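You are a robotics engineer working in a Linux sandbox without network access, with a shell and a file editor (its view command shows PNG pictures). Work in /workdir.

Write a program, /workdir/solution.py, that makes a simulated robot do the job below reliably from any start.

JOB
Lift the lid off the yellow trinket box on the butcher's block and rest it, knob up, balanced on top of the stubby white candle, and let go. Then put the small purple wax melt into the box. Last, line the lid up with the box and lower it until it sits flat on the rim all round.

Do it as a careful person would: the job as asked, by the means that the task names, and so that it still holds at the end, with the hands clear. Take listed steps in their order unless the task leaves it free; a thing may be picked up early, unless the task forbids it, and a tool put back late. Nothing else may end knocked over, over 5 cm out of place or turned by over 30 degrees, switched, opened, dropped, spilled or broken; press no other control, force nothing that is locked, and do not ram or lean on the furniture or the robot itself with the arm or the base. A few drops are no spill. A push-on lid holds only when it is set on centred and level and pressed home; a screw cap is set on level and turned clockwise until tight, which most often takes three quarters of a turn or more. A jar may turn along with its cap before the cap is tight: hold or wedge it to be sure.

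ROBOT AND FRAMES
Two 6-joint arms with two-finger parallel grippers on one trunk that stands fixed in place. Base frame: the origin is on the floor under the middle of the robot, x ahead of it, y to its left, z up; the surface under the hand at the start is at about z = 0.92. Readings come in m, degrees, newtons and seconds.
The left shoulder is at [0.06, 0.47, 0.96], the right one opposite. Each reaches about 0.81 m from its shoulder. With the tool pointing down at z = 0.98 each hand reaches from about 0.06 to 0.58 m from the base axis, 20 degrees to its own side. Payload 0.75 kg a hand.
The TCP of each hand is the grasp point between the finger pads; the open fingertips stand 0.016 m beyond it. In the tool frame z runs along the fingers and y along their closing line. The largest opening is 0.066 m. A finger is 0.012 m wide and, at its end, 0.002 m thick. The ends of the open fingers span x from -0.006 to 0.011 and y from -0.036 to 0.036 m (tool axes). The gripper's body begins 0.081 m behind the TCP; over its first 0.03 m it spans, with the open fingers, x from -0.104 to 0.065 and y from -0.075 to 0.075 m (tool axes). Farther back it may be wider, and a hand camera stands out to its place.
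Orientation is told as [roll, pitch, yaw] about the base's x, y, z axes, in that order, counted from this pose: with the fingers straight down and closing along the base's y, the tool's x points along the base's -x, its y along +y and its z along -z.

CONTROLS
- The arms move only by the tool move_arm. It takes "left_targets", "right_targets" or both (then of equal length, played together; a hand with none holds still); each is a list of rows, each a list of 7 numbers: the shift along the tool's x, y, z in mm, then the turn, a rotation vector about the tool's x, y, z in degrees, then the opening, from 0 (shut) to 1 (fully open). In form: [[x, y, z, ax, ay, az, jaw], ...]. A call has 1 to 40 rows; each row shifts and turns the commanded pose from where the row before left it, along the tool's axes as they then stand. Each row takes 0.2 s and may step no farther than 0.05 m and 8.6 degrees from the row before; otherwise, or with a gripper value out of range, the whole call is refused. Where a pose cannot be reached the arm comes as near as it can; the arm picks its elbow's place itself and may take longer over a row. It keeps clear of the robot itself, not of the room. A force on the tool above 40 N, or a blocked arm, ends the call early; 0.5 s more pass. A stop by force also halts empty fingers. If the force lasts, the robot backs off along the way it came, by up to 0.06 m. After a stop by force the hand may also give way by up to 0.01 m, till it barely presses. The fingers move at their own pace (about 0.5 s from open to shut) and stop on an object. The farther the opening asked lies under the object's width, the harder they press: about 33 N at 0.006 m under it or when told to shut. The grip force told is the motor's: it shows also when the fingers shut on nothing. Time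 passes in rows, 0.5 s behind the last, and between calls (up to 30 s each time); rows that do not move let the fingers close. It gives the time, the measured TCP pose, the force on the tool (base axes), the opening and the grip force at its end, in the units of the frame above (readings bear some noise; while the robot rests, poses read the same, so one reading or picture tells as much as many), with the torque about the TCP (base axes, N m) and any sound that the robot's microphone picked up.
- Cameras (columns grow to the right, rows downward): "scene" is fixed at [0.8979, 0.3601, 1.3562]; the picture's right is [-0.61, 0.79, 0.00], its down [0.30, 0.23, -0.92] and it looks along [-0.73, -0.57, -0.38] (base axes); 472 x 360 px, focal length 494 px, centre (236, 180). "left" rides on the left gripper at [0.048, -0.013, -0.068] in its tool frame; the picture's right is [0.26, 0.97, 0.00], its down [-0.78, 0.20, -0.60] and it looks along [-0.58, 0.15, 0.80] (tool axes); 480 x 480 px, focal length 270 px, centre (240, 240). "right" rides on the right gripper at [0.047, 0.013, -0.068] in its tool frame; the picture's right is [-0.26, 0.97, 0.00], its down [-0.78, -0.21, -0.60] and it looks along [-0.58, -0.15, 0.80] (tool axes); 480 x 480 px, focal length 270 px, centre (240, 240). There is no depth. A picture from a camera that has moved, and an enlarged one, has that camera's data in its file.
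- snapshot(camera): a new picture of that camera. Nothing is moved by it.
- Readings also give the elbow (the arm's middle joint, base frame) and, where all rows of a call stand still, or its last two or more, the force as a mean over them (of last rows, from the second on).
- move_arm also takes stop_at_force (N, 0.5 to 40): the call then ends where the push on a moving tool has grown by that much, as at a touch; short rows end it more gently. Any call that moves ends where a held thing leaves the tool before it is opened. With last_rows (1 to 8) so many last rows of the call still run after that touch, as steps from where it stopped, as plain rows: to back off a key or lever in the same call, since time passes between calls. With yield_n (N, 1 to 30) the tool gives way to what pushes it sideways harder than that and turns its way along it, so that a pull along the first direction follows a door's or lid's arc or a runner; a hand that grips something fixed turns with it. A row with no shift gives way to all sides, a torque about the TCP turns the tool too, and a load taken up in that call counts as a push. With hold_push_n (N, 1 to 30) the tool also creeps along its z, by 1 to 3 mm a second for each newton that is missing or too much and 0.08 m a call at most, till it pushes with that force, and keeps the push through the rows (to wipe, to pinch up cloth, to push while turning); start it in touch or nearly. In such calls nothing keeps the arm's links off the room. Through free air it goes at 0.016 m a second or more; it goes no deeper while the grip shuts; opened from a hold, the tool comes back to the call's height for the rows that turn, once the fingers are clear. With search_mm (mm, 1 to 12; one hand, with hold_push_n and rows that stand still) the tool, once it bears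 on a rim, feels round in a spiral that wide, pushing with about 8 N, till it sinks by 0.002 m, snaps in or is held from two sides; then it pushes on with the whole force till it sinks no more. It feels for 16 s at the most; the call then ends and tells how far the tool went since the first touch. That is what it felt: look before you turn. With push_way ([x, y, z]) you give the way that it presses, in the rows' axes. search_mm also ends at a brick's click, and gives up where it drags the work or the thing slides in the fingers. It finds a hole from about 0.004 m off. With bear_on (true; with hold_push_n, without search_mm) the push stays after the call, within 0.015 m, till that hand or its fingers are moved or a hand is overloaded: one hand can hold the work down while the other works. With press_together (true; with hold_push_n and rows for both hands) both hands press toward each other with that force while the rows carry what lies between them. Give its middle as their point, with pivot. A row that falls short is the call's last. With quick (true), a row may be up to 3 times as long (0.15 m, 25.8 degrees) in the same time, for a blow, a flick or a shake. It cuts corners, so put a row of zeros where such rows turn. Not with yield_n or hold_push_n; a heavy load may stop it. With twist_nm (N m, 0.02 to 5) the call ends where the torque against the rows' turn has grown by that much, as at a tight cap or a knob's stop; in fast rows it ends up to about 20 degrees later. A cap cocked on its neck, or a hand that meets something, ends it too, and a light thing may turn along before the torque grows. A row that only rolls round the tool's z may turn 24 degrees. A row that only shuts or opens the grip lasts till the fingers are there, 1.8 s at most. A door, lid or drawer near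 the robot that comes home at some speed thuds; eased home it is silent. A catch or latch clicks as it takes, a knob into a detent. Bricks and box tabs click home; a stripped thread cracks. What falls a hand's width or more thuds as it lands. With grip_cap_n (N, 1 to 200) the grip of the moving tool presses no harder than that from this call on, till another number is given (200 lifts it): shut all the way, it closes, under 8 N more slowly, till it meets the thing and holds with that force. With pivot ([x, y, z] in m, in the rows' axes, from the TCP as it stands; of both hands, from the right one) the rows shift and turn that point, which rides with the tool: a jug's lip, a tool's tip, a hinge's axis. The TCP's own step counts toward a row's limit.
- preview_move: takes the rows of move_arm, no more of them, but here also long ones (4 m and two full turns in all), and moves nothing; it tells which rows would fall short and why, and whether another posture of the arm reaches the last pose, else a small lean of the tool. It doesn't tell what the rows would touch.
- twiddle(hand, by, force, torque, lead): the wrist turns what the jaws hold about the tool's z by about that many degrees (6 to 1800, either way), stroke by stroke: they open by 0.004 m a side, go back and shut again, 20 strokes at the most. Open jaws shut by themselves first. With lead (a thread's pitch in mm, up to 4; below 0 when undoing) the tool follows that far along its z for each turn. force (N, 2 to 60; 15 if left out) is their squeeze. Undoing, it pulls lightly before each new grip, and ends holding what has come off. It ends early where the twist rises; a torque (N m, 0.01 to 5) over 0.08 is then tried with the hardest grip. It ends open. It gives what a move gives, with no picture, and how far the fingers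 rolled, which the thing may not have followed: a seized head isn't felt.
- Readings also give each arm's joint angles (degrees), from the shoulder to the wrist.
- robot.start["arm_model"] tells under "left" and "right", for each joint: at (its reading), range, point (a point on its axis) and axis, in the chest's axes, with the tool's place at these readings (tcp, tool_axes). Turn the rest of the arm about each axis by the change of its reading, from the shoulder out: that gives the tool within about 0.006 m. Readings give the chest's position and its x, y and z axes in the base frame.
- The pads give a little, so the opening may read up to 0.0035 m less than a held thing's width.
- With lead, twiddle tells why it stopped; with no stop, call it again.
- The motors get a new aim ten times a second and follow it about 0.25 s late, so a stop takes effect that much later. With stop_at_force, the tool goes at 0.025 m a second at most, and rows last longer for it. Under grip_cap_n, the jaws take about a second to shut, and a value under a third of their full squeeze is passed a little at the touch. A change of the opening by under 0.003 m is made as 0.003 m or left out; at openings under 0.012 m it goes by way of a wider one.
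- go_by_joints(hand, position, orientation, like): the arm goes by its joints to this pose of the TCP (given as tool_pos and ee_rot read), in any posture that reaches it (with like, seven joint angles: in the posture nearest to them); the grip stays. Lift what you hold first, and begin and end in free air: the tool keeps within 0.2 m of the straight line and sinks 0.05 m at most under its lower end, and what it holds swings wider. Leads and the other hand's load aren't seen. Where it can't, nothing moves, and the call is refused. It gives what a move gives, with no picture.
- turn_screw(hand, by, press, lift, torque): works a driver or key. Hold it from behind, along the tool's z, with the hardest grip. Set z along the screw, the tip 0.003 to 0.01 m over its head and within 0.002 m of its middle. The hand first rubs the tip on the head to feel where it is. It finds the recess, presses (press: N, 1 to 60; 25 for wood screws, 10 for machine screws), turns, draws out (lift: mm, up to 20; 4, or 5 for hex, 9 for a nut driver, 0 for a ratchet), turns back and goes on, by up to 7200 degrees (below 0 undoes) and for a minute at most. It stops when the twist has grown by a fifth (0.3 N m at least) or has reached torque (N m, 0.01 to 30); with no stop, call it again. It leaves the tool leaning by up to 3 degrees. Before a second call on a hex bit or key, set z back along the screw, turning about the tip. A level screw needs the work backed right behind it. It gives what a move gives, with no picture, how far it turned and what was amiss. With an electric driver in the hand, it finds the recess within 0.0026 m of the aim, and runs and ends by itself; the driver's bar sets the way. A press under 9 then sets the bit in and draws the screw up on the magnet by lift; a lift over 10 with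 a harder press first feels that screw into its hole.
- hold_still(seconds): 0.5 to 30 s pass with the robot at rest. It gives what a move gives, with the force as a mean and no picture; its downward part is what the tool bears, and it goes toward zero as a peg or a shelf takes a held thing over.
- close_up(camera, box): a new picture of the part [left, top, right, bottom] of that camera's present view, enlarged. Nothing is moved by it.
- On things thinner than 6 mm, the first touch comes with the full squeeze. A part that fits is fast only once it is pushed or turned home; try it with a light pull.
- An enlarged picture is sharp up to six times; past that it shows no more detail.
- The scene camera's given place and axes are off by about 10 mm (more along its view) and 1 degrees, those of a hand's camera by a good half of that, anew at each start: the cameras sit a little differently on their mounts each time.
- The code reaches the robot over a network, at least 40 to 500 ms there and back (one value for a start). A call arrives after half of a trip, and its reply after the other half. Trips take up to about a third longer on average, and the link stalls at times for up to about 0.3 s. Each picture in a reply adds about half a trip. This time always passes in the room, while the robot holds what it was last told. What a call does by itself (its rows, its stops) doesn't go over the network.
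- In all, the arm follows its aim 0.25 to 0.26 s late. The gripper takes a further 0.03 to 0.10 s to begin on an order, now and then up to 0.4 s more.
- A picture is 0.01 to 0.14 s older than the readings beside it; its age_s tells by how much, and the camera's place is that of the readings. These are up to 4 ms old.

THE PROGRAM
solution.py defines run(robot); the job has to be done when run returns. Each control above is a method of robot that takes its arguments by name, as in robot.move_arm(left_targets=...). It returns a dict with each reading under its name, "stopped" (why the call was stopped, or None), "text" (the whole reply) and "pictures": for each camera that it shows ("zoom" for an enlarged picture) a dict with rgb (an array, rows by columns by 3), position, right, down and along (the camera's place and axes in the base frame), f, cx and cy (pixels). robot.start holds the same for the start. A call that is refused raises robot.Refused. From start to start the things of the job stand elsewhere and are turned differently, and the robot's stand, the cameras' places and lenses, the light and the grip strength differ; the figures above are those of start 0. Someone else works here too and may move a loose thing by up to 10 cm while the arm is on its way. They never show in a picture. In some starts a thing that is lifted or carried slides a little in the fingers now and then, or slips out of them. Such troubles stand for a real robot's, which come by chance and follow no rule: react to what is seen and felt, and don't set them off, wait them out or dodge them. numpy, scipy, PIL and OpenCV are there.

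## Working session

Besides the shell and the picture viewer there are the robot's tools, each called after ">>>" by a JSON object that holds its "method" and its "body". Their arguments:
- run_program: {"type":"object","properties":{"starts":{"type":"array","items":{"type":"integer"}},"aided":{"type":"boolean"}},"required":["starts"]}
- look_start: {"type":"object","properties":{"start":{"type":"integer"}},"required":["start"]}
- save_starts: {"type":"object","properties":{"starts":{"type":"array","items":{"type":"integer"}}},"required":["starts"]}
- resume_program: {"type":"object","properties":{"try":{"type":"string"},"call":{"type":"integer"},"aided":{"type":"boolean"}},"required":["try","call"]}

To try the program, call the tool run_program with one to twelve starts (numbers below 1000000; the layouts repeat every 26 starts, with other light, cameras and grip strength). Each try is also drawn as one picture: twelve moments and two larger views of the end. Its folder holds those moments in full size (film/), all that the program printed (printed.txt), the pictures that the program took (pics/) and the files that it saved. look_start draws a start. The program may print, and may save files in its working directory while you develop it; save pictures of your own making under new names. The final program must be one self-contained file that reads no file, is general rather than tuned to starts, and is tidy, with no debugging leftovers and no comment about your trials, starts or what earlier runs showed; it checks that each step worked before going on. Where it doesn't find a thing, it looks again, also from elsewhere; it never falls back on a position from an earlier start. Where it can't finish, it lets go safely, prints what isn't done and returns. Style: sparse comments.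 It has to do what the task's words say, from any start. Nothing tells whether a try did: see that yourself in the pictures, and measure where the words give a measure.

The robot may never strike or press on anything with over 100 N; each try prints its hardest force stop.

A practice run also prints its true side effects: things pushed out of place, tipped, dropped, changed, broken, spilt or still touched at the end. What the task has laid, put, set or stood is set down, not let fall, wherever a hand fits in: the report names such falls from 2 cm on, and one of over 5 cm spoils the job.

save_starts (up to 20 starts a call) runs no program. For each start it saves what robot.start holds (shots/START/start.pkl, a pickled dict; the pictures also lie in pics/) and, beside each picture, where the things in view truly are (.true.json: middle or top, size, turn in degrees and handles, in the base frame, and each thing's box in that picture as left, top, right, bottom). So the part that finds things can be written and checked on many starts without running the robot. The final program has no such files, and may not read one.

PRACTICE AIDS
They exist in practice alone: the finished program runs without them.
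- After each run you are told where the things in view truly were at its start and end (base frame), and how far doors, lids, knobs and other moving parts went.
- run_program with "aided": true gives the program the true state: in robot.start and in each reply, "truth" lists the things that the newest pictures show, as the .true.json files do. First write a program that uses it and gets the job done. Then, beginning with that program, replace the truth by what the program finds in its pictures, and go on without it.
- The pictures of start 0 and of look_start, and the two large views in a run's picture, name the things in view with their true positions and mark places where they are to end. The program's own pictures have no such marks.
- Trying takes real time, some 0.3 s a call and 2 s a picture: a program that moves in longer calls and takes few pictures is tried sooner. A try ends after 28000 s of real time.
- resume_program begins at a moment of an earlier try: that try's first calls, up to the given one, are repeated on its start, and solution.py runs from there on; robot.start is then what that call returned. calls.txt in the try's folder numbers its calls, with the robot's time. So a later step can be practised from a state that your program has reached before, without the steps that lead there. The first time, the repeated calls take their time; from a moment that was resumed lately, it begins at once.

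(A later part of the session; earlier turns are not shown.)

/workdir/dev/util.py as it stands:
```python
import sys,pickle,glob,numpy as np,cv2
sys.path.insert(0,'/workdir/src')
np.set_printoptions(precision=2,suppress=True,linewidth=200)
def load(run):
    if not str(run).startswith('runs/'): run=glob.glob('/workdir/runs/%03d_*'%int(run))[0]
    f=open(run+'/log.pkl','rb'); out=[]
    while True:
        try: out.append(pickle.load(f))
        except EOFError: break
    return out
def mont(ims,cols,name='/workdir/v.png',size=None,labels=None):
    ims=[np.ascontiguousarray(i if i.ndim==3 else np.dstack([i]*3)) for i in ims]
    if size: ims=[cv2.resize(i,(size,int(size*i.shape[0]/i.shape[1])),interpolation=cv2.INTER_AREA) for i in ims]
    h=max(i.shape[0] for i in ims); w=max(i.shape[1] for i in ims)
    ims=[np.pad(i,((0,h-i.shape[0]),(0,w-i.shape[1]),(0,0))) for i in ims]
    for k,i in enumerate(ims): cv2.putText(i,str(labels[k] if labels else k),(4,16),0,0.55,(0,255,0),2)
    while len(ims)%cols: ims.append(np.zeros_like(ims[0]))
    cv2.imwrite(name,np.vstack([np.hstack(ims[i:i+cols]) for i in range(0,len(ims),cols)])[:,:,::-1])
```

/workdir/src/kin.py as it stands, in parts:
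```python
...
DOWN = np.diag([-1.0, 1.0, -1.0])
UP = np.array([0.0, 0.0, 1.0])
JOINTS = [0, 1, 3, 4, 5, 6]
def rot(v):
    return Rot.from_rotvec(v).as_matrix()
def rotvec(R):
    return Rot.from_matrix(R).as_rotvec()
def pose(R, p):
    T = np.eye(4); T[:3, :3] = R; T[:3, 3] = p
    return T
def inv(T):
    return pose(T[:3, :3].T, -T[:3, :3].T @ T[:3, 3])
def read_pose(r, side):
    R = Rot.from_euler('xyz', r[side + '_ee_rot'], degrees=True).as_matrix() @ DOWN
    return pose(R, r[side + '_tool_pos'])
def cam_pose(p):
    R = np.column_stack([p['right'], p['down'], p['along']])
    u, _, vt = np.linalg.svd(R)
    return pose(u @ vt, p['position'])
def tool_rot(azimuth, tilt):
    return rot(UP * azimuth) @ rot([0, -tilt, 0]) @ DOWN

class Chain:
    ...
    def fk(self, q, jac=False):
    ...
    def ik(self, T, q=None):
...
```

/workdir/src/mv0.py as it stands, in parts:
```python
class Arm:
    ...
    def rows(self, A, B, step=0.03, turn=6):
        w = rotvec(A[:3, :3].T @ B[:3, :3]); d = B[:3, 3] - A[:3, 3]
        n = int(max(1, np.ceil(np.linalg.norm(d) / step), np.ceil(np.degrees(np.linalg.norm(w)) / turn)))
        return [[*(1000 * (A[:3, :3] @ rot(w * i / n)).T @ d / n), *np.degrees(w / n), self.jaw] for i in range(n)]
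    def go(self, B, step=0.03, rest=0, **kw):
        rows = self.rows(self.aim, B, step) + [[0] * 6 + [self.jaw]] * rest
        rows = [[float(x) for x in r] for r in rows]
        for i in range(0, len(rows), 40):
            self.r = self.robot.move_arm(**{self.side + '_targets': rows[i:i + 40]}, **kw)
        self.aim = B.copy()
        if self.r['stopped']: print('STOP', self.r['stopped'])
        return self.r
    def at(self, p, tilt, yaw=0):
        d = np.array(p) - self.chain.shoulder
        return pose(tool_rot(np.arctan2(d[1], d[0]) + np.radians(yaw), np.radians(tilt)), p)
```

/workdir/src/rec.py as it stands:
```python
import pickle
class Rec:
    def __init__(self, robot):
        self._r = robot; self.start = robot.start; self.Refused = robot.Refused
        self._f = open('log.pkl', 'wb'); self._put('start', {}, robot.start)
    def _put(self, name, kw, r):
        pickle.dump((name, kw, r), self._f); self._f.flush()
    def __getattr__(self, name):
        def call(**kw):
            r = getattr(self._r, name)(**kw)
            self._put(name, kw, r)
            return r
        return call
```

```bash
cd /workdir; cat > dev/a3.py <<'E'
from util import *
from kin import *
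L=load(4); st=L[0][2]; c=Chain(st,'left')
A=read_pose(st,'left'); q=c.at; qp=c.at; k0=0
for n,k,r in L:
    if n=='move_arm' and 'left_targets' in k:
        hist=[]
        for row in k['left_targets']:
            A=A@pose(rot(np.radians(row[3:6])),np.array(row[:3])/1000); q,e=c.ik(A,q); hist.append(q)
        qm=np.radians(r['left_joint angles'])[JOINTS]
        print('%2d'%k0,'lag',np.degrees(q-qm),'moved',np.degrees(qm-qp).round(1),np.degrees(qm).round(1)); qp=qm; k0+=1
E
python3 dev/a3.py | sed 's/  */ /g'
```

```text
 0 lag [-0.07 0.8 -0.85 -0.2 0.3 -0.35] moved [-12.7 12.6 -20. 0.3 6.7 -59.3] [ 46.9 22.2 40.7 0.2 116.9 0.3]
 1 lag [ 0.28 0.44 0.29 -0.3 -0.99 0.05] moved [ -3. 5.1 -2.1 0.1 -12.5 -0.4] [ 43.9 27.3 38.6 0.3 104.4 -0.1]
 2 lag [ 0.29 0.51 -0.43 -0.4 0.47 0.05] moved [-9.5 0. 4.1 0.1 5.1 0. ] [ 34.4 27.3 42.7 0.4 109.5 -0.1]
 3 lag [ 0.28 0.5 -0.41 -0.37 0.35 0.06] moved [ 0. 0. 0. 0. 0.1 30. ] [ 34.4 27.3 42.7 0.4 109.6 29.9]
 4 lag [ 0.29 0.11 0.16 -0.42 -0.24 -0.15] moved [ 0. 0.4 -0.6 0. 0.6 -59.8] [ 34.4 27.7 42.1 0.4 110.2 -29.9]
 5 lag [ 0.49 -1.38 0.21 -0.8 -0.38 0.55] moved [ -0.2 -16.6 29.9 0.4 -31.7 29.3] [34.2 11.1 72. 0.8 78.5 -0.6]
 6 lag [ 0.36 0.47 -0.57 -0.9 -0.45 0.35] moved [-8. 1.4 0.1 0.1 -2.5 0.2] [26.2 12.5 72.1 0.9 76. -0.4]
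 7 lag [ 0.36 -1.16 -0.14 -0.79 -0.15 0.25] moved [ 0. -7.8 16.8 -0.1 -23.1 0.1] [26.2 4.7 88.9 0.8 52.9 -0.3]
 8 lag [ 0.48 1.05 -0.87 -0.19 -0.03 -0.05] moved [ 19. 17.8 -27.8 -0.6 8.4 0.3] [45.2 22.5 61.1 0.2 61.3 0. ]
 9 lag [ 0.28 0.25 0.6 -0.19 -0.61 -0.05] moved [ 0.2 0.4 4.9 0. -5.4 0. ] [45.4 22.9 66. 0.2 55.9 0. ]
10 lag [ 0.18 -1.74 0.27 -0.19 -0.48 -0.16] moved [ 0.1 -3.4 12.9 0. -17.3 0.1] [45.5 19.5 78.9 0.2 38.6 0.1]
11 lag [ 0.09 0.62 -0.85 0.11 0.17 -0.25] moved [ 3.7 14.4 -26. -0.3 9.7 0.1] [49.2 33.9 52.9 -0.1 48.3 0.2]
12 lag [ 0.25 -0.31 0.92 -0.19 -0.66 -0.05] moved [ 4.7 2.9 -5.2 0.3 2.3 -0.2] [53.9 36.8 47.7 0.2 50.6 0. ]
13 lag [-0.22 -1.94 0.67 0.11 -0.58 -0.35] moved [ -8. -17.1 30.8 -0.3 -11.9 0.3] [45.9 19.7 78.5 -0.1 38.7 0.3]
14 lag [-0.04 -1.47 -0.21 -0.49 0.53 0.05] moved [-7.9 -9.2 3.3 0.6 15.2 -0.4] [38. 10.5 81.8 0.5 53.9 -0.1]
15 lag [-0.02 0.35 -0.1 -0.19 -0.21 -0.25] moved [ 7.7 12.3 -15.1 -0.3 1.6 0.3] [45.7 22.8 66.7 0.2 55.5 0.2]
16 lag [ 0. -0.99 0.62 0.11 -0.48 -0.35] moved [ 8.4 -0.2 1.7 -0.3 -0.6 0.1] [54.1 22.6 68.4 -0.1 54.9 0.3]
17 lag [-0.02 0.15 0.81 -0.19 -0.91 -0.05] moved [-8.4 0.4 -2.6 0.3 1.3 -0.3] [45.7 23. 65.8 0.2 56.2 0. ]
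18 lag [ 0.18 -0.19 1.16 -0.29 -1.02 0.05] moved [ -0.2 1.5 -11.8 0.1 10.4 -0.1] [45.5 24.5 54. 0.3 66.6 -0.1]
19 lag [-0.02 -1.15 0.4 -0.19 -0.61 -0.05] moved [ 0.2 -0.2 12.2 -0.1 -10.7 0.1] [45.7 24.3 66.2 0.2 55.9 0. ]
20 lag [ 0.14 0.05 -0.45 -0.22 0.07 -0. ] moved [ 3.4 -0.1 -0.9 -12.4 2. 22. ] [ 49.1 24.2 65.3 -12.2 57.9 22. ]
21 lag [-0.02 -1.15 0.81 -0.19 -0.71 -0.25] moved [ -3.4 0.1 0.5 12.4 -1.9 -21.8] [45.7 24.3 65.8 0.2 56. 0.2]
22 lag [-0.08 -0.04 -0.36 -0.07 -0.12 -0.1 ] moved [ -3.5 0. -0.6 12.3 2.1 -22.2] [ 42.2 24.3 65.2 12.5 58.1 -22. ]
23 lag [ 0.18 -1.05 0.41 -0.09 -0.41 0.05] moved [ 3.3 -0.1 1. -12.4 -2.4 21.9] [45.5 24.2 66.2 0.1 55.7 -0.1]
24 lag [ 0.03 -0.98 -0.37 -0.1 0.3 -0.15] moved [ 1.3 -13.7 24.1 0. 14.6 0.2] [46.8 10.5 90.3 0.1 70.3 0.1]
25 lag [ 0.03 -1.07 0.28 -0.09 -0.47 -0.16] moved [ 0. -10.8 17.9 0. -26.9 0. ] [ 46.8 -0.3 108.2 0.1 43.4 0.1]
26 lag [ 0.23 0.7 -0.95 -0.2 0.6 -0.05] moved [ -0.2 22.6 -67.4 0.1 73.2 -0.1] [ 46.6 22.3 40.8 0.2 116.6 0. ]
27 lag [ 0.18 0.15 0.81 -0.19 -0.81 0.25] moved [ -1.1 0.7 25. 0. -60.5 -0.3] [45.5 23. 65.8 0.2 56.1 -0.3]
28 lag [ 0.09 0.01 0.45 -0.13 -0.72 0.14] moved [0. 0.3 0.1 0. 0. 0. ] [45.5 23.3 65.9 0.2 56.1 -0.3]
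29 lag [ 0.01 0.07 0.3 -0.07 -0.62 0.14] moved [ 0. 0.1 -0.1 0. 0. -0.1] [45.5 23.4 65.8 0.2 56.1 -0.4]
30 lag [ 0.02 0.23 0.15 -0.11 -0.53 0.03] moved [-0.1 0. -0.1 0.1 0. 0. ] [45.4 23.4 65.7 0.3 56.1 -0.4]
31 lag [ 0.03 0.29 -0.01 -0.05 -0.44 0.03] moved [-0.1 0.1 -0.1 0. 0. -0.1] [45.3 23.5 65.6 0.3 56.1 -0.5]
32 lag [ 0.12 0.03 0.34 -0.11 -0.53 0.13] moved [ 0. 0.1 -0.1 0. 0. 0. ] [45.3 23.6 65.5 0.3 56.1 -0.5]
33 lag [ 0.21 -0.13 0.6 -0.17 -0.62 0.24] moved [0. 0. 0. 0. 0. 0.] [45.3 23.6 65.5 0.3 56.1 -0.5]
34 lag [ 0.29 -0.29 0.85 -0.23 -0.71 0.34] moved [0. 0. 0. 0. 0. 0.] [45.3 23.6 65.5 0.3 56.1 -0.5]
35 lag [ 0.18 -0.45 0.8 -0.19 -0.8 0.25] moved [ 0.2 0. 0.3 -0.1 0. 0.2] [45.5 23.6 65.8 0.2 56.1 -0.3]
36 lag [ 0.27 -0.61 0.55 -0.25 -0.6 0.35] moved [ 0. 0. 0.5 0. -0.3 0. ] [45.5 23.6 66.3 0.2 55.8 -0.3]
37 lag [ 0.25 -0.77 0.6 -0.31 -0.59 0.36] moved [ 0.1 0. 0.2 0. -0.1 0.1] [45.6 23.6 66.5 0.2 55.7 -0.2]
38 lag [ 0.34 -0.92 0.85 -0.38 -0.68 0.47] moved [0. 0. 0. 0. 0. 0.] [45.6 23.6 66.5 0.2 55.7 -0.2]
39 lag [ 0.23 -0.98 0.59 -0.34 -0.56 0.27] moved [ 0.2 -0.1 0.5 -0.1 -0.2 0.3] [45.8 23.5 67. 0.1 55.5 0.1]
40 lag [ 0.13 -0.98 0.38 -0.34 -0.55 0.28] moved [ 0.1 0. 0.4 0. -0.2 0. ] [45.9 23.5 67.4 0.1 55.3 0.1]
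41 lag [ 0.13 -0.98 0.37 -0.34 -0.54 0.28] moved [ 0. 0. 0.2 0. -0.2 0. ] [45.9 23.5 67.6 0.1 55.1 0.1]
42 lag [ 0.13 -0.87 0.36 -0.34 -0.53 0.28] moved [ 0. -0.1 0.2 0. -0.2 0. ] [45.9 23.4 67.8 0.1 54.9 0.1]
43 lag [ 0.13 -0.87 0.24 -0.34 -0.42 0.28] moved [ 0. 0. 0.3 0. -0.3 0. ] [45.9 23.4 68.1 0.1 54.6 0.1]
44 lag [ 0.13 -0.88 0.06 -0.34 -0.24 0.18] moved [0. 0. 0. 0. 0. 0.1] [45.9 23.4 68.1 0.1 54.6 0.2]
45 lag [ 0.13 -0.88 -0.13 -0.34 -0.05 0.18] moved [0. 0. 0. 0. 0. 0.] [45.9 23.4 68.1 0.1 54.6 0.2]
46 lag [ 0.13 -0.88 -0.31 -0.24 0.14 0.18] moved [ 0. 0. 0. -0.1 0. 0. ] [45.9 23.4 68.1 0. 54.6 0.2]
47 lag [ 0.13 -0.78 -0.4 -0.24 0.03 0.17] moved [ 0. -0.1 -0.1 0. 0.3 0. ] [45.9 23.3 68. 0. 54.9 0.2]
48 lag [ 0.13 -0.78 -0.4 -0.24 0.02 0.17] moved [ 0. 0. -0.2 0. 0.2 0. ] [45.9 23.3 67.8 0. 55.1 0.2]
49 lag [ 0.13 -0.78 -0.49 -0.24 0.01 0.17] moved [ 0. 0. -0.1 0. 0.2 0. ] [45.9 23.3 67.7 0. 55.3 0.2]
50 lag [ 0.13 -0.78 -0.48 -0.24 0.01 0.17] moved [ 0. 0. -0.2 0. 0.2 0. ] [45.9 23.3 67.5 0. 55.5 0.2]
51 lag [ 0.13 -0.78 -0.47 -0.24 -0. 0.17] moved [ 0. 0. -0.2 0. 0.2 0. ] [45.9 23.3 67.3 0. 55.7 0.2]
52 lag [ 0.04 -0.84 -0.12 -0.18 -0.09 0.07] moved [ 0. -0.1 -0.1 0. 0. 0. ] [45.9 23.2 67.2 0. 55.7 0.2]
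53 lag [-0.04 -1. 0.13 -0.12 -0.18 -0.03] moved [0. 0. 0. 0. 0. 0.] [45.9 23.2 67.2 0. 55.7 0.2]
54 lag [-0.13 -1.16 0.38 -0.16 -0.27 -0.04] moved [ 0. 0. 0. 0.1 0. -0.1] [45.9 23.2 67.2 0.1 55.7 0.1]
55 lag [-0.11 -1.22 0.43 -0.2 -0.36 -0.04] moved [-0.1 -0.1 0.2 0.1 0. -0.1] [45.8 23.1 67.4 0.2 55.7 0. ]
56 lag [ 0.07 -1.06 -0.01 -0.26 -0.28 0.16] moved [-0.1 0. 0.2 0. 0. -0.1] [45.7 23.1 67.6 0.2 55.7 -0.1]
57 lag [ 0.16 -0.9 -0.37 -0.32 -0.09 0.27] moved [ 0. 0. 0.1 0. -0.1 0. ] [45.7 23.1 67.7 0.2 55.6 -0.1]
58 lag [ 0.24 -0.64 -0.52 -0.38 -0.09 0.37] moved [ 0. -0.1 -0.1 0. 0.1 0. ] [45.7 23. 67.6 0.2 55.7 -0.1]
59 lag [ 0.33 -0.48 -0.37 -0.44 -0. 0.37] moved [ 0. 0. -0.4 0. 0. 0.1] [45.7 23. 67.2 0.2 55.7 0. ]
60 lag [ 0.31 -0.31 -0.33 -0.49 -0.01 0.47] moved [ 0.1 0. -0.3 0. 0.1 0. ] [45.8 23. 66.9 0.2 55.8 0. ]
61 lag [ 0.3 -0.15 -0.29 -0.45 -0.01 0.47] moved [ 0.1 0. -0.3 -0.1 0.1 0.1] [45.9 23. 66.6 0.1 55.9 0.1]
62 lag [ 0.38 -0.08 -0.25 -0.41 -0.12 0.47] moved [ 0. 0.1 -0.3 -0.1 0.2 0.1] [45.9 23.1 66.3 0. 56.1 0.2]
63 lag [ 0.27 0.08 -0.41 -0.37 -0.02 0.37] moved [ 0.2 0. -0.1 -0.1 0. 0.2] [46.1 23.1 66.2 -0.1 56.1 0.4]
```

```bash
cd /workdir; cat > dev/e3.py <<'E'
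def run(robot):
    robot = Rec(robot)
    np.set_printoptions(precision=2, suppress=True, linewidth=200)
    L, R = Arm(robot, 'left'), Arm(robot, 'right')
    R.go(pose(DOWN, [0.3, -0.47, 1.16]))
    T = L.at([0.47,0.05,1.07],35,0); L.go(T, rest=2)
    c = L.chain; q0, _ = c.ik(T)
    def step(d):
        L.go(c.fk(q0 + np.radians(d)))
    for j in (1, 2, 0, 4):
        d = np.zeros(6)
        amp = 1.5 if j in (1, 2) else 0.8
        for s in [0.15]*int(amp/0.15) + [-0.15]*int(2*amp/0.15) + [0.15]*int(amp/0.15):
            d[j] += s; step(d)
        for s in (1.5, -3, 2, 0.5, -2, -0.5, 1.5):
            d[j] += s*amp/1.5; step(d)
            L.r = robot.hold_still(seconds=1.0)
E
cat src/kin.py src/rec.py src/mv0.py dev/e3.py > solution.py
```

```text
(no output)
```

>>> {"method": "run_program", "body": {"starts": [8]}}

```text
start 8: the program ran to its end; ended at 223 s after 178 calls; force stops 0; side effects: none; picture: runs/005_start8/film.png
truly, at the start (base frame, m): trinket box lid middle [0.49, 0.03, 0.972], turned 0.0 degrees; stubby candle middle [0.497, 0.243, 0.962], turned 56.0 degrees; lavender wax melt middle [0.481, -0.147, 0.927], turned 81.0 degrees; yellow trinket box middle [0.49, 0.03, 0.94], turned 0.0 degrees
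truly, at the end (base frame, m): trinket box lid middle [0.49, 0.03, 0.972], turned 0.0 degrees; stubby candle middle [0.497, 0.243, 0.962], turned 56.0 degrees; lavender wax melt middle [0.481, -0.147, 0.927], turned 81.0 degrees; yellow trinket box middle [0.49, 0.03, 0.94], turned 0.0 degrees; dog figurine middle [0.684, 0.09, 0.966], turned 0.0 degrees; flapjack middle [0.674, 0.334, 0.937], turned -15.0 degrees; left block drawer middle [0.542, -0.015, 0.7], slid to 0.0 (shut 0.0, open 0.343); flapjack middle [0.729, 0.323, 0.937], turned -9.0 degrees; dark green cloth middle [0.688, 0.38, 0.961], its own corners [[0.572, 0.317, 0.923], [0.784, 0.273, 0.975], [0.813, 0.422, 0.943], [0.604, 0.48, 0.926]], 84% lying open; clear food box lid middle [0.735, 0.35, 0.968], turned -12.0 degrees; clear food box middle [0.735, 0.35, 0.944], turned -12.0 degrees; flapjack middle [0.784, 0.311, 0.937], turned -12.0 degrees
truly, parts that move: left block drawer slides from 0 (shut) to 343 (open) mm: 0 at the start, 0 to 0 on the way, 0 at the end
```

```bash
cd /workdir; cat > dev/a4.py <<'E'
from util import *
from kin import *
L=load(int(sys.argv[1])); st=L[0][2]; c=Chain(st,'left')
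A=read_pose(st,'left'); q=c.at; rows=[]
for n,k,r in L:
    if n=='move_arm' and 'left_targets' in k:
        for row in k['left_targets']:
            A=A@pose(rot(np.radians(row[3:6])),np.array(row[:3])/1000); q,e=c.ik(A,q)
    elif n!='hold_still': continue
    qm,_=c.ik(read_pose(r,'left'),q)
    rows.append((n[0],np.degrees(q),np.degrees(qm),np.array(r['left_joint angles'])[JOINTS]))
q0=rows[0][1]; i=1
for j,n in ((1,40),(2,40),(0,20),(4,20)):
    seg=rows[i:i+n+14]; i+=n+14
    print('joint',j,'start',rows[i-n-15][2]-q0)
    print(' cmd ',' '.join('%5.2f'%(s[1][j]-q0[j]) for s in seg[:n]))
    print(' meas',' '.join('%5.2f'%(s[2][j]-q0[j]) for s in seg[:n]))
    print(' cmd ',' '.join('%5.2f'%(s[1][j]-q0[j]) for s in seg[n:]))
    print(' meas',' '.join('%5.2f'%(s[2][j]-q0[j]) for s in seg[n:]))
    print(' others range',np.ptp([s[2] for s in seg],axis=0))
E
python3 dev/a4.py 5
```

```text
joint 1 start [-0.08 -0.48  0.14  0.46  0.64 -0.22]
 cmd   0.15  0.30  0.45  0.60  0.75  0.90  1.05  1.20  1.35  1.50  1.35  1.20  1.05  0.90  0.75  0.60  0.45  0.30  0.15 -0.00 -0.15 -0.30 -0.45 -0.60 -0.75 -0.90 -1.05 -1.20 -1.35 -1.50 -1.35 -1.20 -1.05 -0.90 -0.75 -0.60 -0.45 -0.30 -0.15 -0.00
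 meas -0.39 -0.17 -0.05  0.04  0.18  0.50  0.50  0.64  0.97  1.24  1.27  1.28  1.27  1.33  1.33  1.26  1.33  1.35  1.35  1.22  1.16  1.14  1.17  1.16  1.15  1.08  0.86  0.67  0.51  0.52  0.48  0.41  0.43  0.42  0.33  0.33  0.32  0.37  0.35  0.37
 cmd   1.50  1.50 -1.50 -1.50  0.50  0.50  1.00  1.00 -1.00 -1.00 -1.50 -1.50 -0.00 -0.00
 meas  1.18  1.27  1.01  0.75  0.67  0.67  0.91  1.02  0.89  0.87  0.12 -0.00 -0.03 -0.04
 others range [0.15 1.75 1.19 0.58 1.03 0.24]
joint 2 start [-0.09 -0.04  0.54  0.59 -0.4  -0.31]
 cmd   0.15  0.30  0.45  0.60  0.75  0.90  1.05  1.20  1.35  1.50  1.35  1.20  1.05  0.90  0.75  0.60  0.45  0.30  0.15  0.00 -0.15 -0.30 -0.45 -0.60 -0.75 -0.90 -1.05 -1.20 -1.35 -1.50 -1.35 -1.20 -1.05 -0.90 -0.75 -0.60 -0.45 -0.30 -0.15 -0.00
 meas  0.28  0.21  0.32  0.35  0.75  0.70  0.73  0.98  1.64  1.68  1.66  1.39  0.84  0.85  0.46  0.32  0.34  0.29  0.06  0.21  0.16 -0.01 -0.08 -0.70 -1.16 -1.16 -1.18 -1.17 -1.14 -1.21 -1.26 -1.26 -1.01 -1.04 -1.02 -0.79 -0.79 -0.72 -0.59 -0.19
 cmd   1.50  1.50 -1.50 -1.50  0.50  0.50  1.00  1.00 -1.00 -1.00 -1.50 -1.50  0.00  0.00
 meas  1.74  2.04 -0.90 -1.07 -0.19 -0.09  0.40  0.52 -0.25 -0.33 -1.07 -1.45 -0.33  0.02
 others range [0.19 0.41 3.48 0.43 0.85 0.3 ]
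joint 0 start [-0.12  0.27  0.02  0.33  0.02 -0.28]
 cmd   0.15  0.30  0.45  0.60  0.75  0.60  0.45  0.30  0.15  0.00 -0.15 -0.30 -0.45 -0.60 -0.75 -0.60 -0.45 -0.30 -0.15 -0.00
 meas -0.02  0.15  0.44  0.51  0.67  0.69  0.61  0.44  0.33  0.10 -0.11 -0.16 -0.31 -0.50 -0.72 -0.73 -0.60 -0.41 -0.31 -0.19
 cmd   0.80  0.80 -0.80 -0.80  0.27  0.27  0.53  0.53 -0.53 -0.53 -0.80 -0.80 -0.00 -0.00
 meas  0.71  0.71 -0.76 -0.79  0.07  0.13  0.51  0.50 -0.43 -0.47 -0.73 -0.75 -0.26 -0.21
 others range [1.5  0.13 0.24 0.7  0.24 0.65]
joint 4 start [-0.21  0.37  0.01  0.35  0.02 -0.03]
 cmd   0.15  0.30  0.45  0.60  0.75  0.60  0.45  0.30  0.15  0.00 -0.15 -0.30 -0.45 -0.60 -0.75 -0.60 -0.45 -0.30 -0.15 -0.00
 meas  0.02  0.76  0.45  0.84  0.84  1.00  1.06  1.10  0.30  0.29  0.27  0.31 -0.46 -0.50 -0.47 -0.45 -0.62 -0.70  0.15  0.18
 cmd   0.80  0.80 -0.80 -0.80  0.27  0.27  0.53  0.53 -0.53 -0.53 -0.80 -0.80 -0.00 -0.00
 meas  1.01  1.14 -0.07 -0.23 -0.12 -0.06  0.38  0.36  0.06  0.02 -0.04  0.09 -0.10 -0.02
 others range [0.32 0.14 0.68 0.46 1.84 0.23]
```

```bash
cd /workdir; cat >> dev/a4.py <<'E'
for s in rows[1:55]:
    a=c.fk(np.radians(s[1])); b=c.fk(np.radians(s[2])); A=rot(UP*np.radians(s[1][0]))
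    print(s[0],'%5.2f'%(s[1][1]-q0[1]),s[2]-q0,A@(b[:3,3]-a[:3,3])*1000,np.degrees(A@rotvec(b[:3,:3]@a[:3,:3].T)))
E
python3 dev/a4.py 5 | tail -54 | sed 's/  */ /g'
```

```text
m 0.15 [-0.11 -0.39 0.14 0.53 0.25 -0.21] [-2.12 -0.45 4.04] [-0.41 -0.15 -0.1 ]
m 0.30 [-0.07 -0.17 0.16 0.46 0.22 -0.22] [-1.9 -0.65 3.28] [-0.33 -0.1 -0.14]
m 0.45 [-0.08 -0.05 0.08 0.35 0.37 -0.17] [-2.18 -0.23 3.82] [-0.25 -0.05 -0.09]
m 0.60 [-0.1 0.04 0.14 0.36 0.13 -0.19] [-1.75 -0.08 4.56] [-0.25 -0.3 -0.09]
m 0.75 [-0.08 0.18 0.21 0.35 -0.09 -0.18] [-1.31 -0.21 4.5 ] [-0.25 -0.45 -0.09]
m 0.90 [-0.1 0.5 0.13 0.31 0.07 -0.26] [-1.23 0.14 3.03] [-0.16 -0.2 -0.13]
m 1.05 [-0.11 0.5 0.14 0.31 0.05 -0.26] [-1.49 0.15 4.48] [-0.17 -0.35 -0.13]
m 1.20 [-0.1 0.64 0.16 0.31 0. -0.25] [-1.4 0.08 4.62] [-0.17 -0.4 -0.13]
m 1.35 [-0.08 0.97 0.08 0.52 0.05 -0.18] [-1. -0.69 3.26] [-0.42 -0.25 -0.09]
m 1.50 [-0.09 1.24 0.02 0.47 0.15 -0.25] [-0.9 -0.47 2.31] [-0.33 -0.1 -0.14]
m 1.35 [-0.09 1.27 -0.04 0.47 0.17 -0.25] [-0.51 -0.47 0.76] [-0.33 0.05 -0.14]
m 1.20 [-0.09 1.28 -0.08 0.47 0.31 -0.24] [-0.54 -0.48 -0.78] [-0.33 0.3 -0.14]
m 1.05 [-0.1 1.27 -0.18 0.47 0.42 -0.25] [-0.36 -0.41 -1.72] [-0.33 0.45 -0.14]
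m 0.90 [-0.1 1.33 -0.46 0.64 0.63 -0.25] [ 0.12 -0.9 -2.36] [-0.5 0.6 -0.15]
m 0.75 [-0.1 1.33 -0.46 0.64 0.63 -0.25] [ 0.39 -0.9 -3.9 ] [-0.5 0.75 -0.15]
m 0.60 [-0.06 1.26 -0.3 0.23 0.45 -0.27] [ 0.65 -0.05 -5.45] [-0.08 0.8 -0.17]
m 0.45 [-0.05 1.33 -0.52 0.22 0.49 -0.25] [ 1.49 -0.18 -6.28] [-0.08 0.85 -0.17]
m 0.30 [-0.04 1.35 -0.61 0.22 0.56 -0.24] [ 1.84 -0.25 -7.52] [-0.08 1. -0.17]
m 0.15 [-0.04 1.35 -0.65 0.22 0.6 -0.24] [ 2.12 -0.25 -8.86] [-0.08 1.15 -0.17]
m -0.00 [-0.05 1.22 -0.45 0.23 0.53 -0.26] [ 1.84 -0.12 -10.3 ] [-0.08 1.3 -0.17]
m -0.15 [-0.05 1.16 -0.3 0.22 0.24 -0.25] [ 2.48 -0.19 -11.74] [-0.08 1.25 -0.17]
m -0.30 [-0.04 1.14 -0.28 0.22 0.23 -0.24] [ 2.71 -0.26 -13.27] [-0.08 1.4 -0.17]
m -0.45 [-0.03 1.17 -0.37 0.21 0.4 -0.23] [ 2.8 -0.33 -14.71] [-0.08 1.65 -0.17]
m -0.60 [-0.05 1.16 -0.27 0.61 0.4 -0.2 ] [ 2.83 -1.32 -16.94] [-0.5 1.9 -0.16]
m -0.75 [-0.12 1.15 -0.3 0.77 0.45 -0.33] [ 3.06 -1.11 -18.18] [-0.58 2.05 -0.22]
m -0.90 [-0.15 1.08 -0.23 0.79 0.35 -0.37] [ 3.37 -0.83 -19.31] [-0.58 2.1 -0.22]
m -1.05 [-0.14 0.86 -0.17 0.67 0.31 -0.31] [ 3.25 -0.55 -18.94] [-0.49 2.05 -0.16]
m -1.20 [-0.12 0.67 -0.04 0.61 -0.03 -0.35] [ 3.85 -0.55 -18.77] [-0.41 1.8 -0.21]
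m -1.35 [-0.14 0.51 0.06 0.62 -0.07 -0.37] [ 3.75 -0.41 -19.3 ] [-0.41 1.85 -0.21]
m -1.50 [-0.14 0.52 -0.05 0.62 0.33 -0.36] [ 3.23 -0.42 -20.93] [-0.41 2.3 -0.21]
m -1.35 [-0.15 0.48 -0.1 0.62 0.42 -0.37] [ 2.69 -0.35 -18.8 ] [-0.41 2.15 -0.21]
m -1.20 [-0.15 0.41 -0.06 0.62 0.34 -0.37] [ 2.37 -0.35 -16.77] [-0.41 1.9 -0.21]
m -1.05 [-0.16 0.43 -0.17 0.63 0.24 -0.38] [ 2.69 -0.28 -14.44] [-0.41 1.55 -0.21]
m -0.90 [-0.17 0.42 -0.18 0.63 0.27 -0.39] [ 2.3 -0.21 -12.71] [-0.41 1.4 -0.21]
m -0.75 [-0.15 0.33 -0.02 0.56 -0.01 -0.26] [ 2.2 -0.13 -10.88] [-0.41 1.05 -0.11]
m -0.60 [-0.18 0.33 -0. 0.69 -0.03 -0.35] [ 1.9 -0.27 -9.44] [-0.49 0.9 -0.16]
m -0.45 [-0.18 0.32 0. 0.7 -0.01 -0.36] [ 1.52 -0.2 -7.81] [-0.49 0.75 -0.16]
m -0.30 [-0.18 0.37 -0.06 0.53 0.2 -0.35] [ 0.87 0.29 -6.77] [-0.33 0.8 -0.15]
m -0.15 [-0.17 0.35 -0.24 0.36 0.4 -0.34] [ 0.43 0.71 -4.14] [-0.16 0.65 -0.13]
m -0.00 [-0.17 0.37 -0.29 0.35 0.43 -0.33] [ 0.21 0.64 -2.5 ] [-0.16 0.5 -0.13]
m 1.50 [-0.17 1.18 -0.29 0.47 0.32 -0.39] [-0.7 0.31 4.81] [-0.25 -0.3 -0.18]
h 1.50 [-0.18 1.27 -0.3 0.48 0.34 -0.41] [-0.56 0.45 3.91] [-0.25 -0.2 -0.18]
m -1.50 [-0.16 1.01 -0.56 0.68 0.45 -0.32] [ 5.07 -0.4 -22.53] [-0.49 2.4 -0.16]
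h -1.50 [-0.13 0.75 -0.62 0.54 0.46 -0.23] [ 4.71 -0.33 -19.53] [-0.41 2.1 -0.11]
m 0.50 [-0.17 0.67 -0.35 0.4 0.28 -0.27] [0.4 0.51 0.23] [-0.25 0.1 -0.09]
h 0.50 [-0.17 0.67 -0.29 0.47 0.22 -0.4 ] [ 0.4 0.37 -0.07] [-0.25 0.1 -0.19]
m 1.00 [-0.15 0.91 -0.17 0.34 0.26 -0.31] [-0.49 0.51 1.66] [-0.17 0. -0.13]
h 1.00 [-0.13 1.02 -0.32 0.44 0.39 -0.35] [-0.28 0.02 1.26] [-0.25 0.1 -0.18]
m -1.00 [-0.12 0.89 0.03 0.32 0.08 -0.27] [ 3.35 0.23 -19.73] [-0.16 2. -0.13]
h -1.00 [-0.1 0.87 -0.03 0.31 0.16 -0.25] [ 3.21 0.08 -19.23] [-0.16 2. -0.13]
m -1.50 [-0.07 0.12 0.28 0.41 -0.09 -0.28] [ 2.88 -0.5 -18.33] [-0.24 1.8 -0.19]
h -1.50 [-0.1 -0. 0.44 0.55 -0.24 -0.38] [ 2.66 -0.57 -18.03] [-0.32 1.7 -0.25]
m -0.00 [-0.09 -0.03 0.47 0.59 -0.34 -0.31] [-0.27 -0.85 -2.4 ] [-0.41 0.1 -0.2 ]
h -0.00 [-0.09 -0.04 0.54 0.59 -0.4 -0.31] [-0.27 -0.85 -2.7 ] [-0.41 0.1 -0.2 ]
```

```bash
cd /workdir; cat > dev/e4.py <<'E'
def run(robot):
    robot = Rec(robot)
    np.set_printoptions(precision=2, suppress=True, linewidth=200)
    L, R = Arm(robot, 'left'), Arm(robot, 'right')
    c = L.chain
    off = np.radians([-0.45,0.08,-0.38,2.12,-1.42,-3.31]); B = pose(rot(np.radians([-0.27,0.27,0.28])), np.array([-10.33,-3.05,3.16])/1000)
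    def true():
        q, _ = c.ik(L.T, np.radians(L.r['left_joint angles'])[JOINTS]); return B @ c.fk(q + off)
    def reading(T):
        q, _ = c.ik(inv(B) @ T, np.radians(L.r['left_joint angles'])[JOINTS]); return c.fk(q - off)
    def settle(T, n=6, tol=0.0012):
        G = reading(T)
        for i in range(n):
            e = G[:3, 3] - L.T[:3, 3]; w = rotvec(G[:3, :3] @ L.T[:3, :3].T)
            print('  err', e * 1000, np.degrees(w))
            if np.linalg.norm(e) < tol: break
            A = L.aim.copy(); A[:3, 3] += e; A[:3, :3] = rot(w) @ A[:3, :3]
            L.go(A, step=0.006, rest=1)
    def zoom(cam, p, size):
        pic = robot.start['pictures']['scene'] if cam == 'scene' else last[cam]
        T = cam_pose(pic); x = T[:3, :3].T @ (np.array(p) - T[:3, 3]); u = x[:2] / x[2] * pic['f'] + [pic['cx'], pic['cy']]; h = size / 2 / x[2] * pic['f']
        H, W = pic['rgb'].shape[:2]
        return robot.close_up(camera=cam, box=[int(max(0, u[0] - h)), int(max(0, u[1] - h)), int(min(W, u[0] + h)), int(min(H, u[1] + h))])
    last = {}
    def snap(cam): last[cam] = robot.snapshot(camera=cam)['pictures'][cam]
    R.go(pose(tool_rot(np.radians(50), np.radians(45)), [0.36, -0.17, 1.0]), rest=2); snap('right')
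    K = np.array([0.49, 0.03, 0.989])
    L.go(reading(L.at(K + [0, 0, 0.08], 35)), rest=1)
    L.jaw = 0.55
    settle(L.at(K + [0, 0, 0.04], 35)); snap('left')
    settle(L.at(K, 35)); snap('left'); zoom('right', K, 0.12); zoom('scene', K, 0.12); zoom('right', K + [-0.04, 0.04, 0.06], 0.3); zoom('scene', K + [-0.04, 0.04, 0.06], 0.3)
    L.jaw = 0; L.go(L.aim); print(L.r['left_gripper_width'], L.r['left_grip_force'], L.r['truth'])
    snap('left'); zoom('right', K, 0.12)
    settle(L.at(K + [0, 0, 0.03], 35)); snap('left'); zoom('right', K, 0.2); r = zoom('scene', K, 0.2); print(r['truth'])
    settle(L.at(K + [0, 0, 0.12], 35)); snap('left'); snap('right'); zoom('right', K + [0, 0, 0.1], 0.18); zoom('right', K + [0, 0, -0.04], 0.18); r = zoom('scene', K + [0, 0, -0.04], 0.17); print(r['truth'])
    for s in (-1, 1):
        zoom('right', K + [0.055 * s, -0.03, 0.1], 0.06)
    zoom('right', K + [0, 0, 0.12], 0.06)
    settle(L.at(K + [0, 0, 0.03], 35)); settle(L.at(K + [0, 0, 0.01], 35), tol=0.0007); r = zoom('right', K, 0.2); print(r['truth'])
    settle(L.at(K, 35), n=3); r = zoom('right', K, 0.2); print(r['truth'])
    L.jaw = 0.55; L.go(L.aim); settle(L.at(K + [0, 0, 0.05], 35), n=2); r = zoom('right', K, 0.2); print(r['truth'])
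E
cat src/kin.py src/rec.py src/mv0.py dev/e4.py > solution.py
```

```text
(no output)
```

>>> {"method": "run_program", "body": {"starts": [8], "aided": true}}

```text
start 8: the program ran to its end; ended at 84 s after 63 calls; force stops 0; side effects: none; picture: runs/006_start8/film.png
truly, at the start (base frame, m): trinket box lid middle [0.49, 0.03, 0.972], turned 0.0 degrees; stubby candle middle [0.497, 0.243, 0.962], turned 56.0 degrees; lavender wax melt middle [0.481, -0.147, 0.927], turned 81.0 degrees; yellow trinket box middle [0.49, 0.03, 0.94], turned 0.0 degrees
truly, at the end (base frame, m): trinket box lid middle [0.493, 0.034, 0.972], turned 0.0 degrees; stubby candle middle [0.497, 0.243, 0.962], turned 56.0 degrees; lavender wax melt middle [0.481, -0.147, 0.927], turned 81.0 degrees; yellow trinket box middle [0.49, 0.03, 0.94], turned 0.0 degrees; dog figurine middle [0.684, 0.09, 0.966], turned 0.0 degrees; left block drawer middle [0.542, -0.015, 0.7], slid to 0.0 (shut 0.0, open 0.343); flapjack middle [0.674, 0.334, 0.937], turned -15.0 degrees; flapjack middle [0.729, 0.323, 0.937], turned -9.0 degrees; clear food box lid middle [0.735, 0.35, 0.968], turned -12.0 degrees; dark green cloth middle [0.688, 0.38, 0.961], its own corners [[0.572, 0.317, 0.923], [0.784, 0.273, 0.975], [0.813, 0.422, 0.943], [0.604, 0.48, 0.926]], 84% lying open; clear food box middle [0.735, 0.35, 0.944], turned -12.0 degrees; flapjack middle [0.784, 0.311, 0.937], turned -12.0 degrees; flapjack middle [0.686, 0.389, 0.937], turned -12.0 degrees; flapjack middle [0.741, 0.377, 0.937], turned -15.0 degrees
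truly, parts that move: left block drawer slides from 0 (shut) to 343 (open) mm: 0 at the start, 0 to 0 on the way, 0 at the end
'foot_top_z': [0.924, 0.95]}, {'name': 'flapjack', 'centre': [0.741, 0.377, 0.937], 'size': [0.048, 0.047, 0.026], 'yaw': -15.0, 'tilt': 0, 'foot_top_z': [0.924, 0.95]}]
  err [ 1.89  2.51 46.42] [0.52 0.41 0.71]
  err [ 2.19 -3.69 13.82] [-1.41 -1.47 -0.04]
[{'name': 'trinket box lid', 'centre': [0.493, 0.034, 0.972], 'size': [0.136, 0.081, 0.035], 'yaw': 0.0, 'tilt': 0, 'foot_top_z': [0.955, 0.99], 'handles': [[0.493, 0.034, 0.987]]}, {'name': 'stubby candle', 'centre': [0.497, 0.243, 0.962], 'size': [0.038, 0.038, 0.085], 'yaw': 56.0, 'tilt': 0, 'foot_top_z': [0.92, 1.005]}, {'name': 'lavender wax melt', 'centre': [0.481, -0.147, 0.927], 'size': [0.035, 0.035, 0.014], 'yaw': 81.0, 'tilt': 0, 'foot_top_z': [0.92, 0.934]}, {'name': 'yellow trinket box', 'centre': [0.49, 0.03, 0.94], 'size': [0.13, 0.075, 0.04], 'yaw': 0.0, 'tilt': 0, 'foot_top_z': [0.92, 0.96]}, {'name': 'dog figurine', 'centre': [0.684, 0.09, 0.966], 'size': [0.086, 0.035, 0.092], 'yaw': 0.0, 'tilt': 0, 'foot_top_z': [0.92, 1.012]}, {'name': 'left block drawer', 'centre': [0.542, -0.015, 0.7], 'handles': [[0.542, -0.213, 0.72]], 'moves': 'slides', 'axis': [0.0, -1.0, 0.0], 'now': 0.0, 'shut_open': [0.0, 0.343]}, {'name': 'flapjack', 'centre': [0.674, 0.334, 0.937], 'size': [0.048, 0.047, 0.026], 'yaw': -15.0, 'tilt': 0, 'foot_top_z': [0.924, 0.95]}, {'name': 'flapjack', 'centre': [0.729, 0.323, 0.937], 'size': [0.048, 0.047, 0.026], 'yaw': -9.0, 'tilt': 0, 'foot_top_z': [0.924, 0.95]}, {'name': 'clear food box lid', 'centre': [0.735, 0.35, 0.968], 'size': [0.2, 0.135, 0.008], 'yaw': -12.0, 'tilt': 0, 'foot_top_z': [0.964, 0.972]}, {'name': 'dark green cloth', 'centre': [0.688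, 0.38, 0.961], 'corners': [[0.604, 0.48, 0.926], [0.572, 0.317, 0.923], [0.784, 0.273, 0.975], [0.813, 0.422, 0.943]], 'top_z': 0.978, 'own_corners': [[0.572, 0.317, 0.923], [0.784, 0.273, 0.975], [0.813, 0.422, 0.943], [0.604, 0.48, 0.926]], 'lies_open': 0.84}, {'name': 'clear food box', 'centre': [0.735, 0.35, 0.944], 'size': [0.19, 0.125, 0.048], 'yaw': -12.0, 'tilt': 0, 'foot_top_z': [0.92, 0.968]}, {'name': 'flapjack', 'centre': [0.784, 0.311, 0.937], 'size': [0.048, 0.047, 0.026], 'yaw': -12.0, 'tilt': 0, 'foot_top_z': [0.924, 0.95]}, {'name': 'flapjack', 'centre': [0.686, 0.389, 0.937], 'size': [0.048, 0.047, 0.026], 'yaw': -12.0, 'tilt': 0, 'foot_top_z': [0.924, 0.95]}, {'name': 'flapjack', 'centre': [0.741, 0.377, 0.937], 'size': [0.048, 0.047, 0.026], 'yaw': -15.0, 'tilt': 0, 'foot_top_z': [0.924, 0.95]}]
```

```bash
cd /workdir; python3 - <<'E'
import sys; sys.path.insert(0,'dev')
from util import *
L=load(6)
P=[]
for n,k,r in L[1:]:
    for p in r['pictures'].values():
        P.append(p); t=[t for t in r['truth'] if 'box lid' in t['name'] and 'trinket' in t['name']]
        print(len(P)-1,n,k.get('camera'),[(x['centre'],x['yaw'],x['tilt']) for x in t])
mont([p['rgb'] for p in P[1:9]],4)
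mont([p['rgb'] for p in P[9:21]],4,name='/workdir/v2.png')
E
grep err runs/006_start8/printed.txt | head -24
```

```text
0 snapshot right [([0.49, 0.03, 0.972], 0.0, 0)]
1 snapshot left [([0.49, 0.03, 0.972], 0.0, 0)]
2 snapshot left [([0.491, 0.029, 0.972], 0.0, 0)]
3 close_up right [([0.491, 0.029, 0.972], 0.0, 0)]
4 close_up scene [([0.491, 0.029, 0.972], 0.0, 0)]
5 close_up right [([0.491, 0.029, 0.972], 0.0, 0)]
6 close_up scene [([0.491, 0.029, 0.972], 0.0, 0)]
7 snapshot left [([0.491, 0.028, 0.972], 0.0, 0)]
8 close_up right [([0.491, 0.028, 0.972], 0.0, 0)]
9 snapshot left [([0.49, 0.031, 1.003], 0.0, 1)]
10 close_up right [([0.49, 0.031, 1.003], 0.0, 1)]
11 close_up scene [([0.49, 0.031, 1.003], 0.0, 1)]
12 snapshot left [([0.49, 0.031, 1.089], 0.0, 0)]
13 snapshot right [([0.49, 0.031, 1.089], 0.0, 0)]
14 close_up right [([0.49, 0.031, 1.09], 0.0, 0)]
15 close_up right [([0.49, 0.031, 1.09], 0.0, 1)]
16 close_up scene [([0.49, 0.031, 1.09], 0.0, 1)]
17 close_up right [([0.49, 0.031, 1.09], 0.0, 1)]
18 close_up right [([0.49, 0.031, 1.09], 0.0, 1)]
19 close_up right [([0.49, 0.031, 1.091], 0.0, 1)]
20 close_up right [([0.49, 0.03, 0.979], 0.0, 0)]
21 close_up right [([0.491, 0.03, 0.972], 0.0, 0)]
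22 close_up right [([0.493, 0.034, 0.972], 0.0, 0)]
  err [  2.01  -1.5  -41.69] [-0.18 -0.44 -0.31]
  err [-3.09  1.6  -3.99] [ 0.45  0.21 -0.21]
  err [-0.49 -0.9   9.91] [-0.58 -0.61 -0.02]
  err [0.41 0.1  9.21] [-0.57 -0.48 -0.07]
  err [0.11 1.1  4.81] [-0.42 -0.2   0.37]
  err [-0.29  1.4   0.11] [-0.09 -0.1   0.08]
  err [ -0.93   0.93 -40.29] [-0.09 -0.09 -0.29]
  err [-0.13 -1.57 -3.49] [ 0.34  0.6  -0.3 ]
  err [ 1.27 -0.57 -3.89] [0.7  0.25 0.13]
  err [ 0.67 -1.17 -5.89] [0.32 0.34 0.11]
  err [-0.23 -0.87 -5.79] [0.21 0.46 0.1 ]
  err [-0.33 -0.67 -3.99] [ 0.24  0.14 -0.43]
  err [-0.58  2.18 26.41] [0.4  0.4  0.51]
  err [ 1.82 -0.52 14.51] [-0.8  -1.08 -0.08]
  err [-0.08  0.68  4.81] [-0.64 -0.55 -0.04]
  err [-0.58  0.98  4.31] [-0.56 -0.34 -0.1 ]
  err [-0.68  1.88  5.31] [-0.16 -0.17 -0.09]
  err [-0.48  0.08  4.81] [-0.31 -0.45 -0.03]
  err [ 0.97 -0.78 86.56] [0.16 0.48 1.14]
  err [  1.87  -3.18 -21.24] [ 1.56  1.49 -0.14]
  err [-2.13  0.12 -3.44] [ 0.07  0.15 -0.15]
  err [-0.93  2.42 14.96] [-0.83 -0.93  0.21]
  err [-0.93  1.92  6.86] [-0.48 -0.44  0.15]
  err [-0.43  0.52  4.76] [-0.41 -0.37 -0.25]
```

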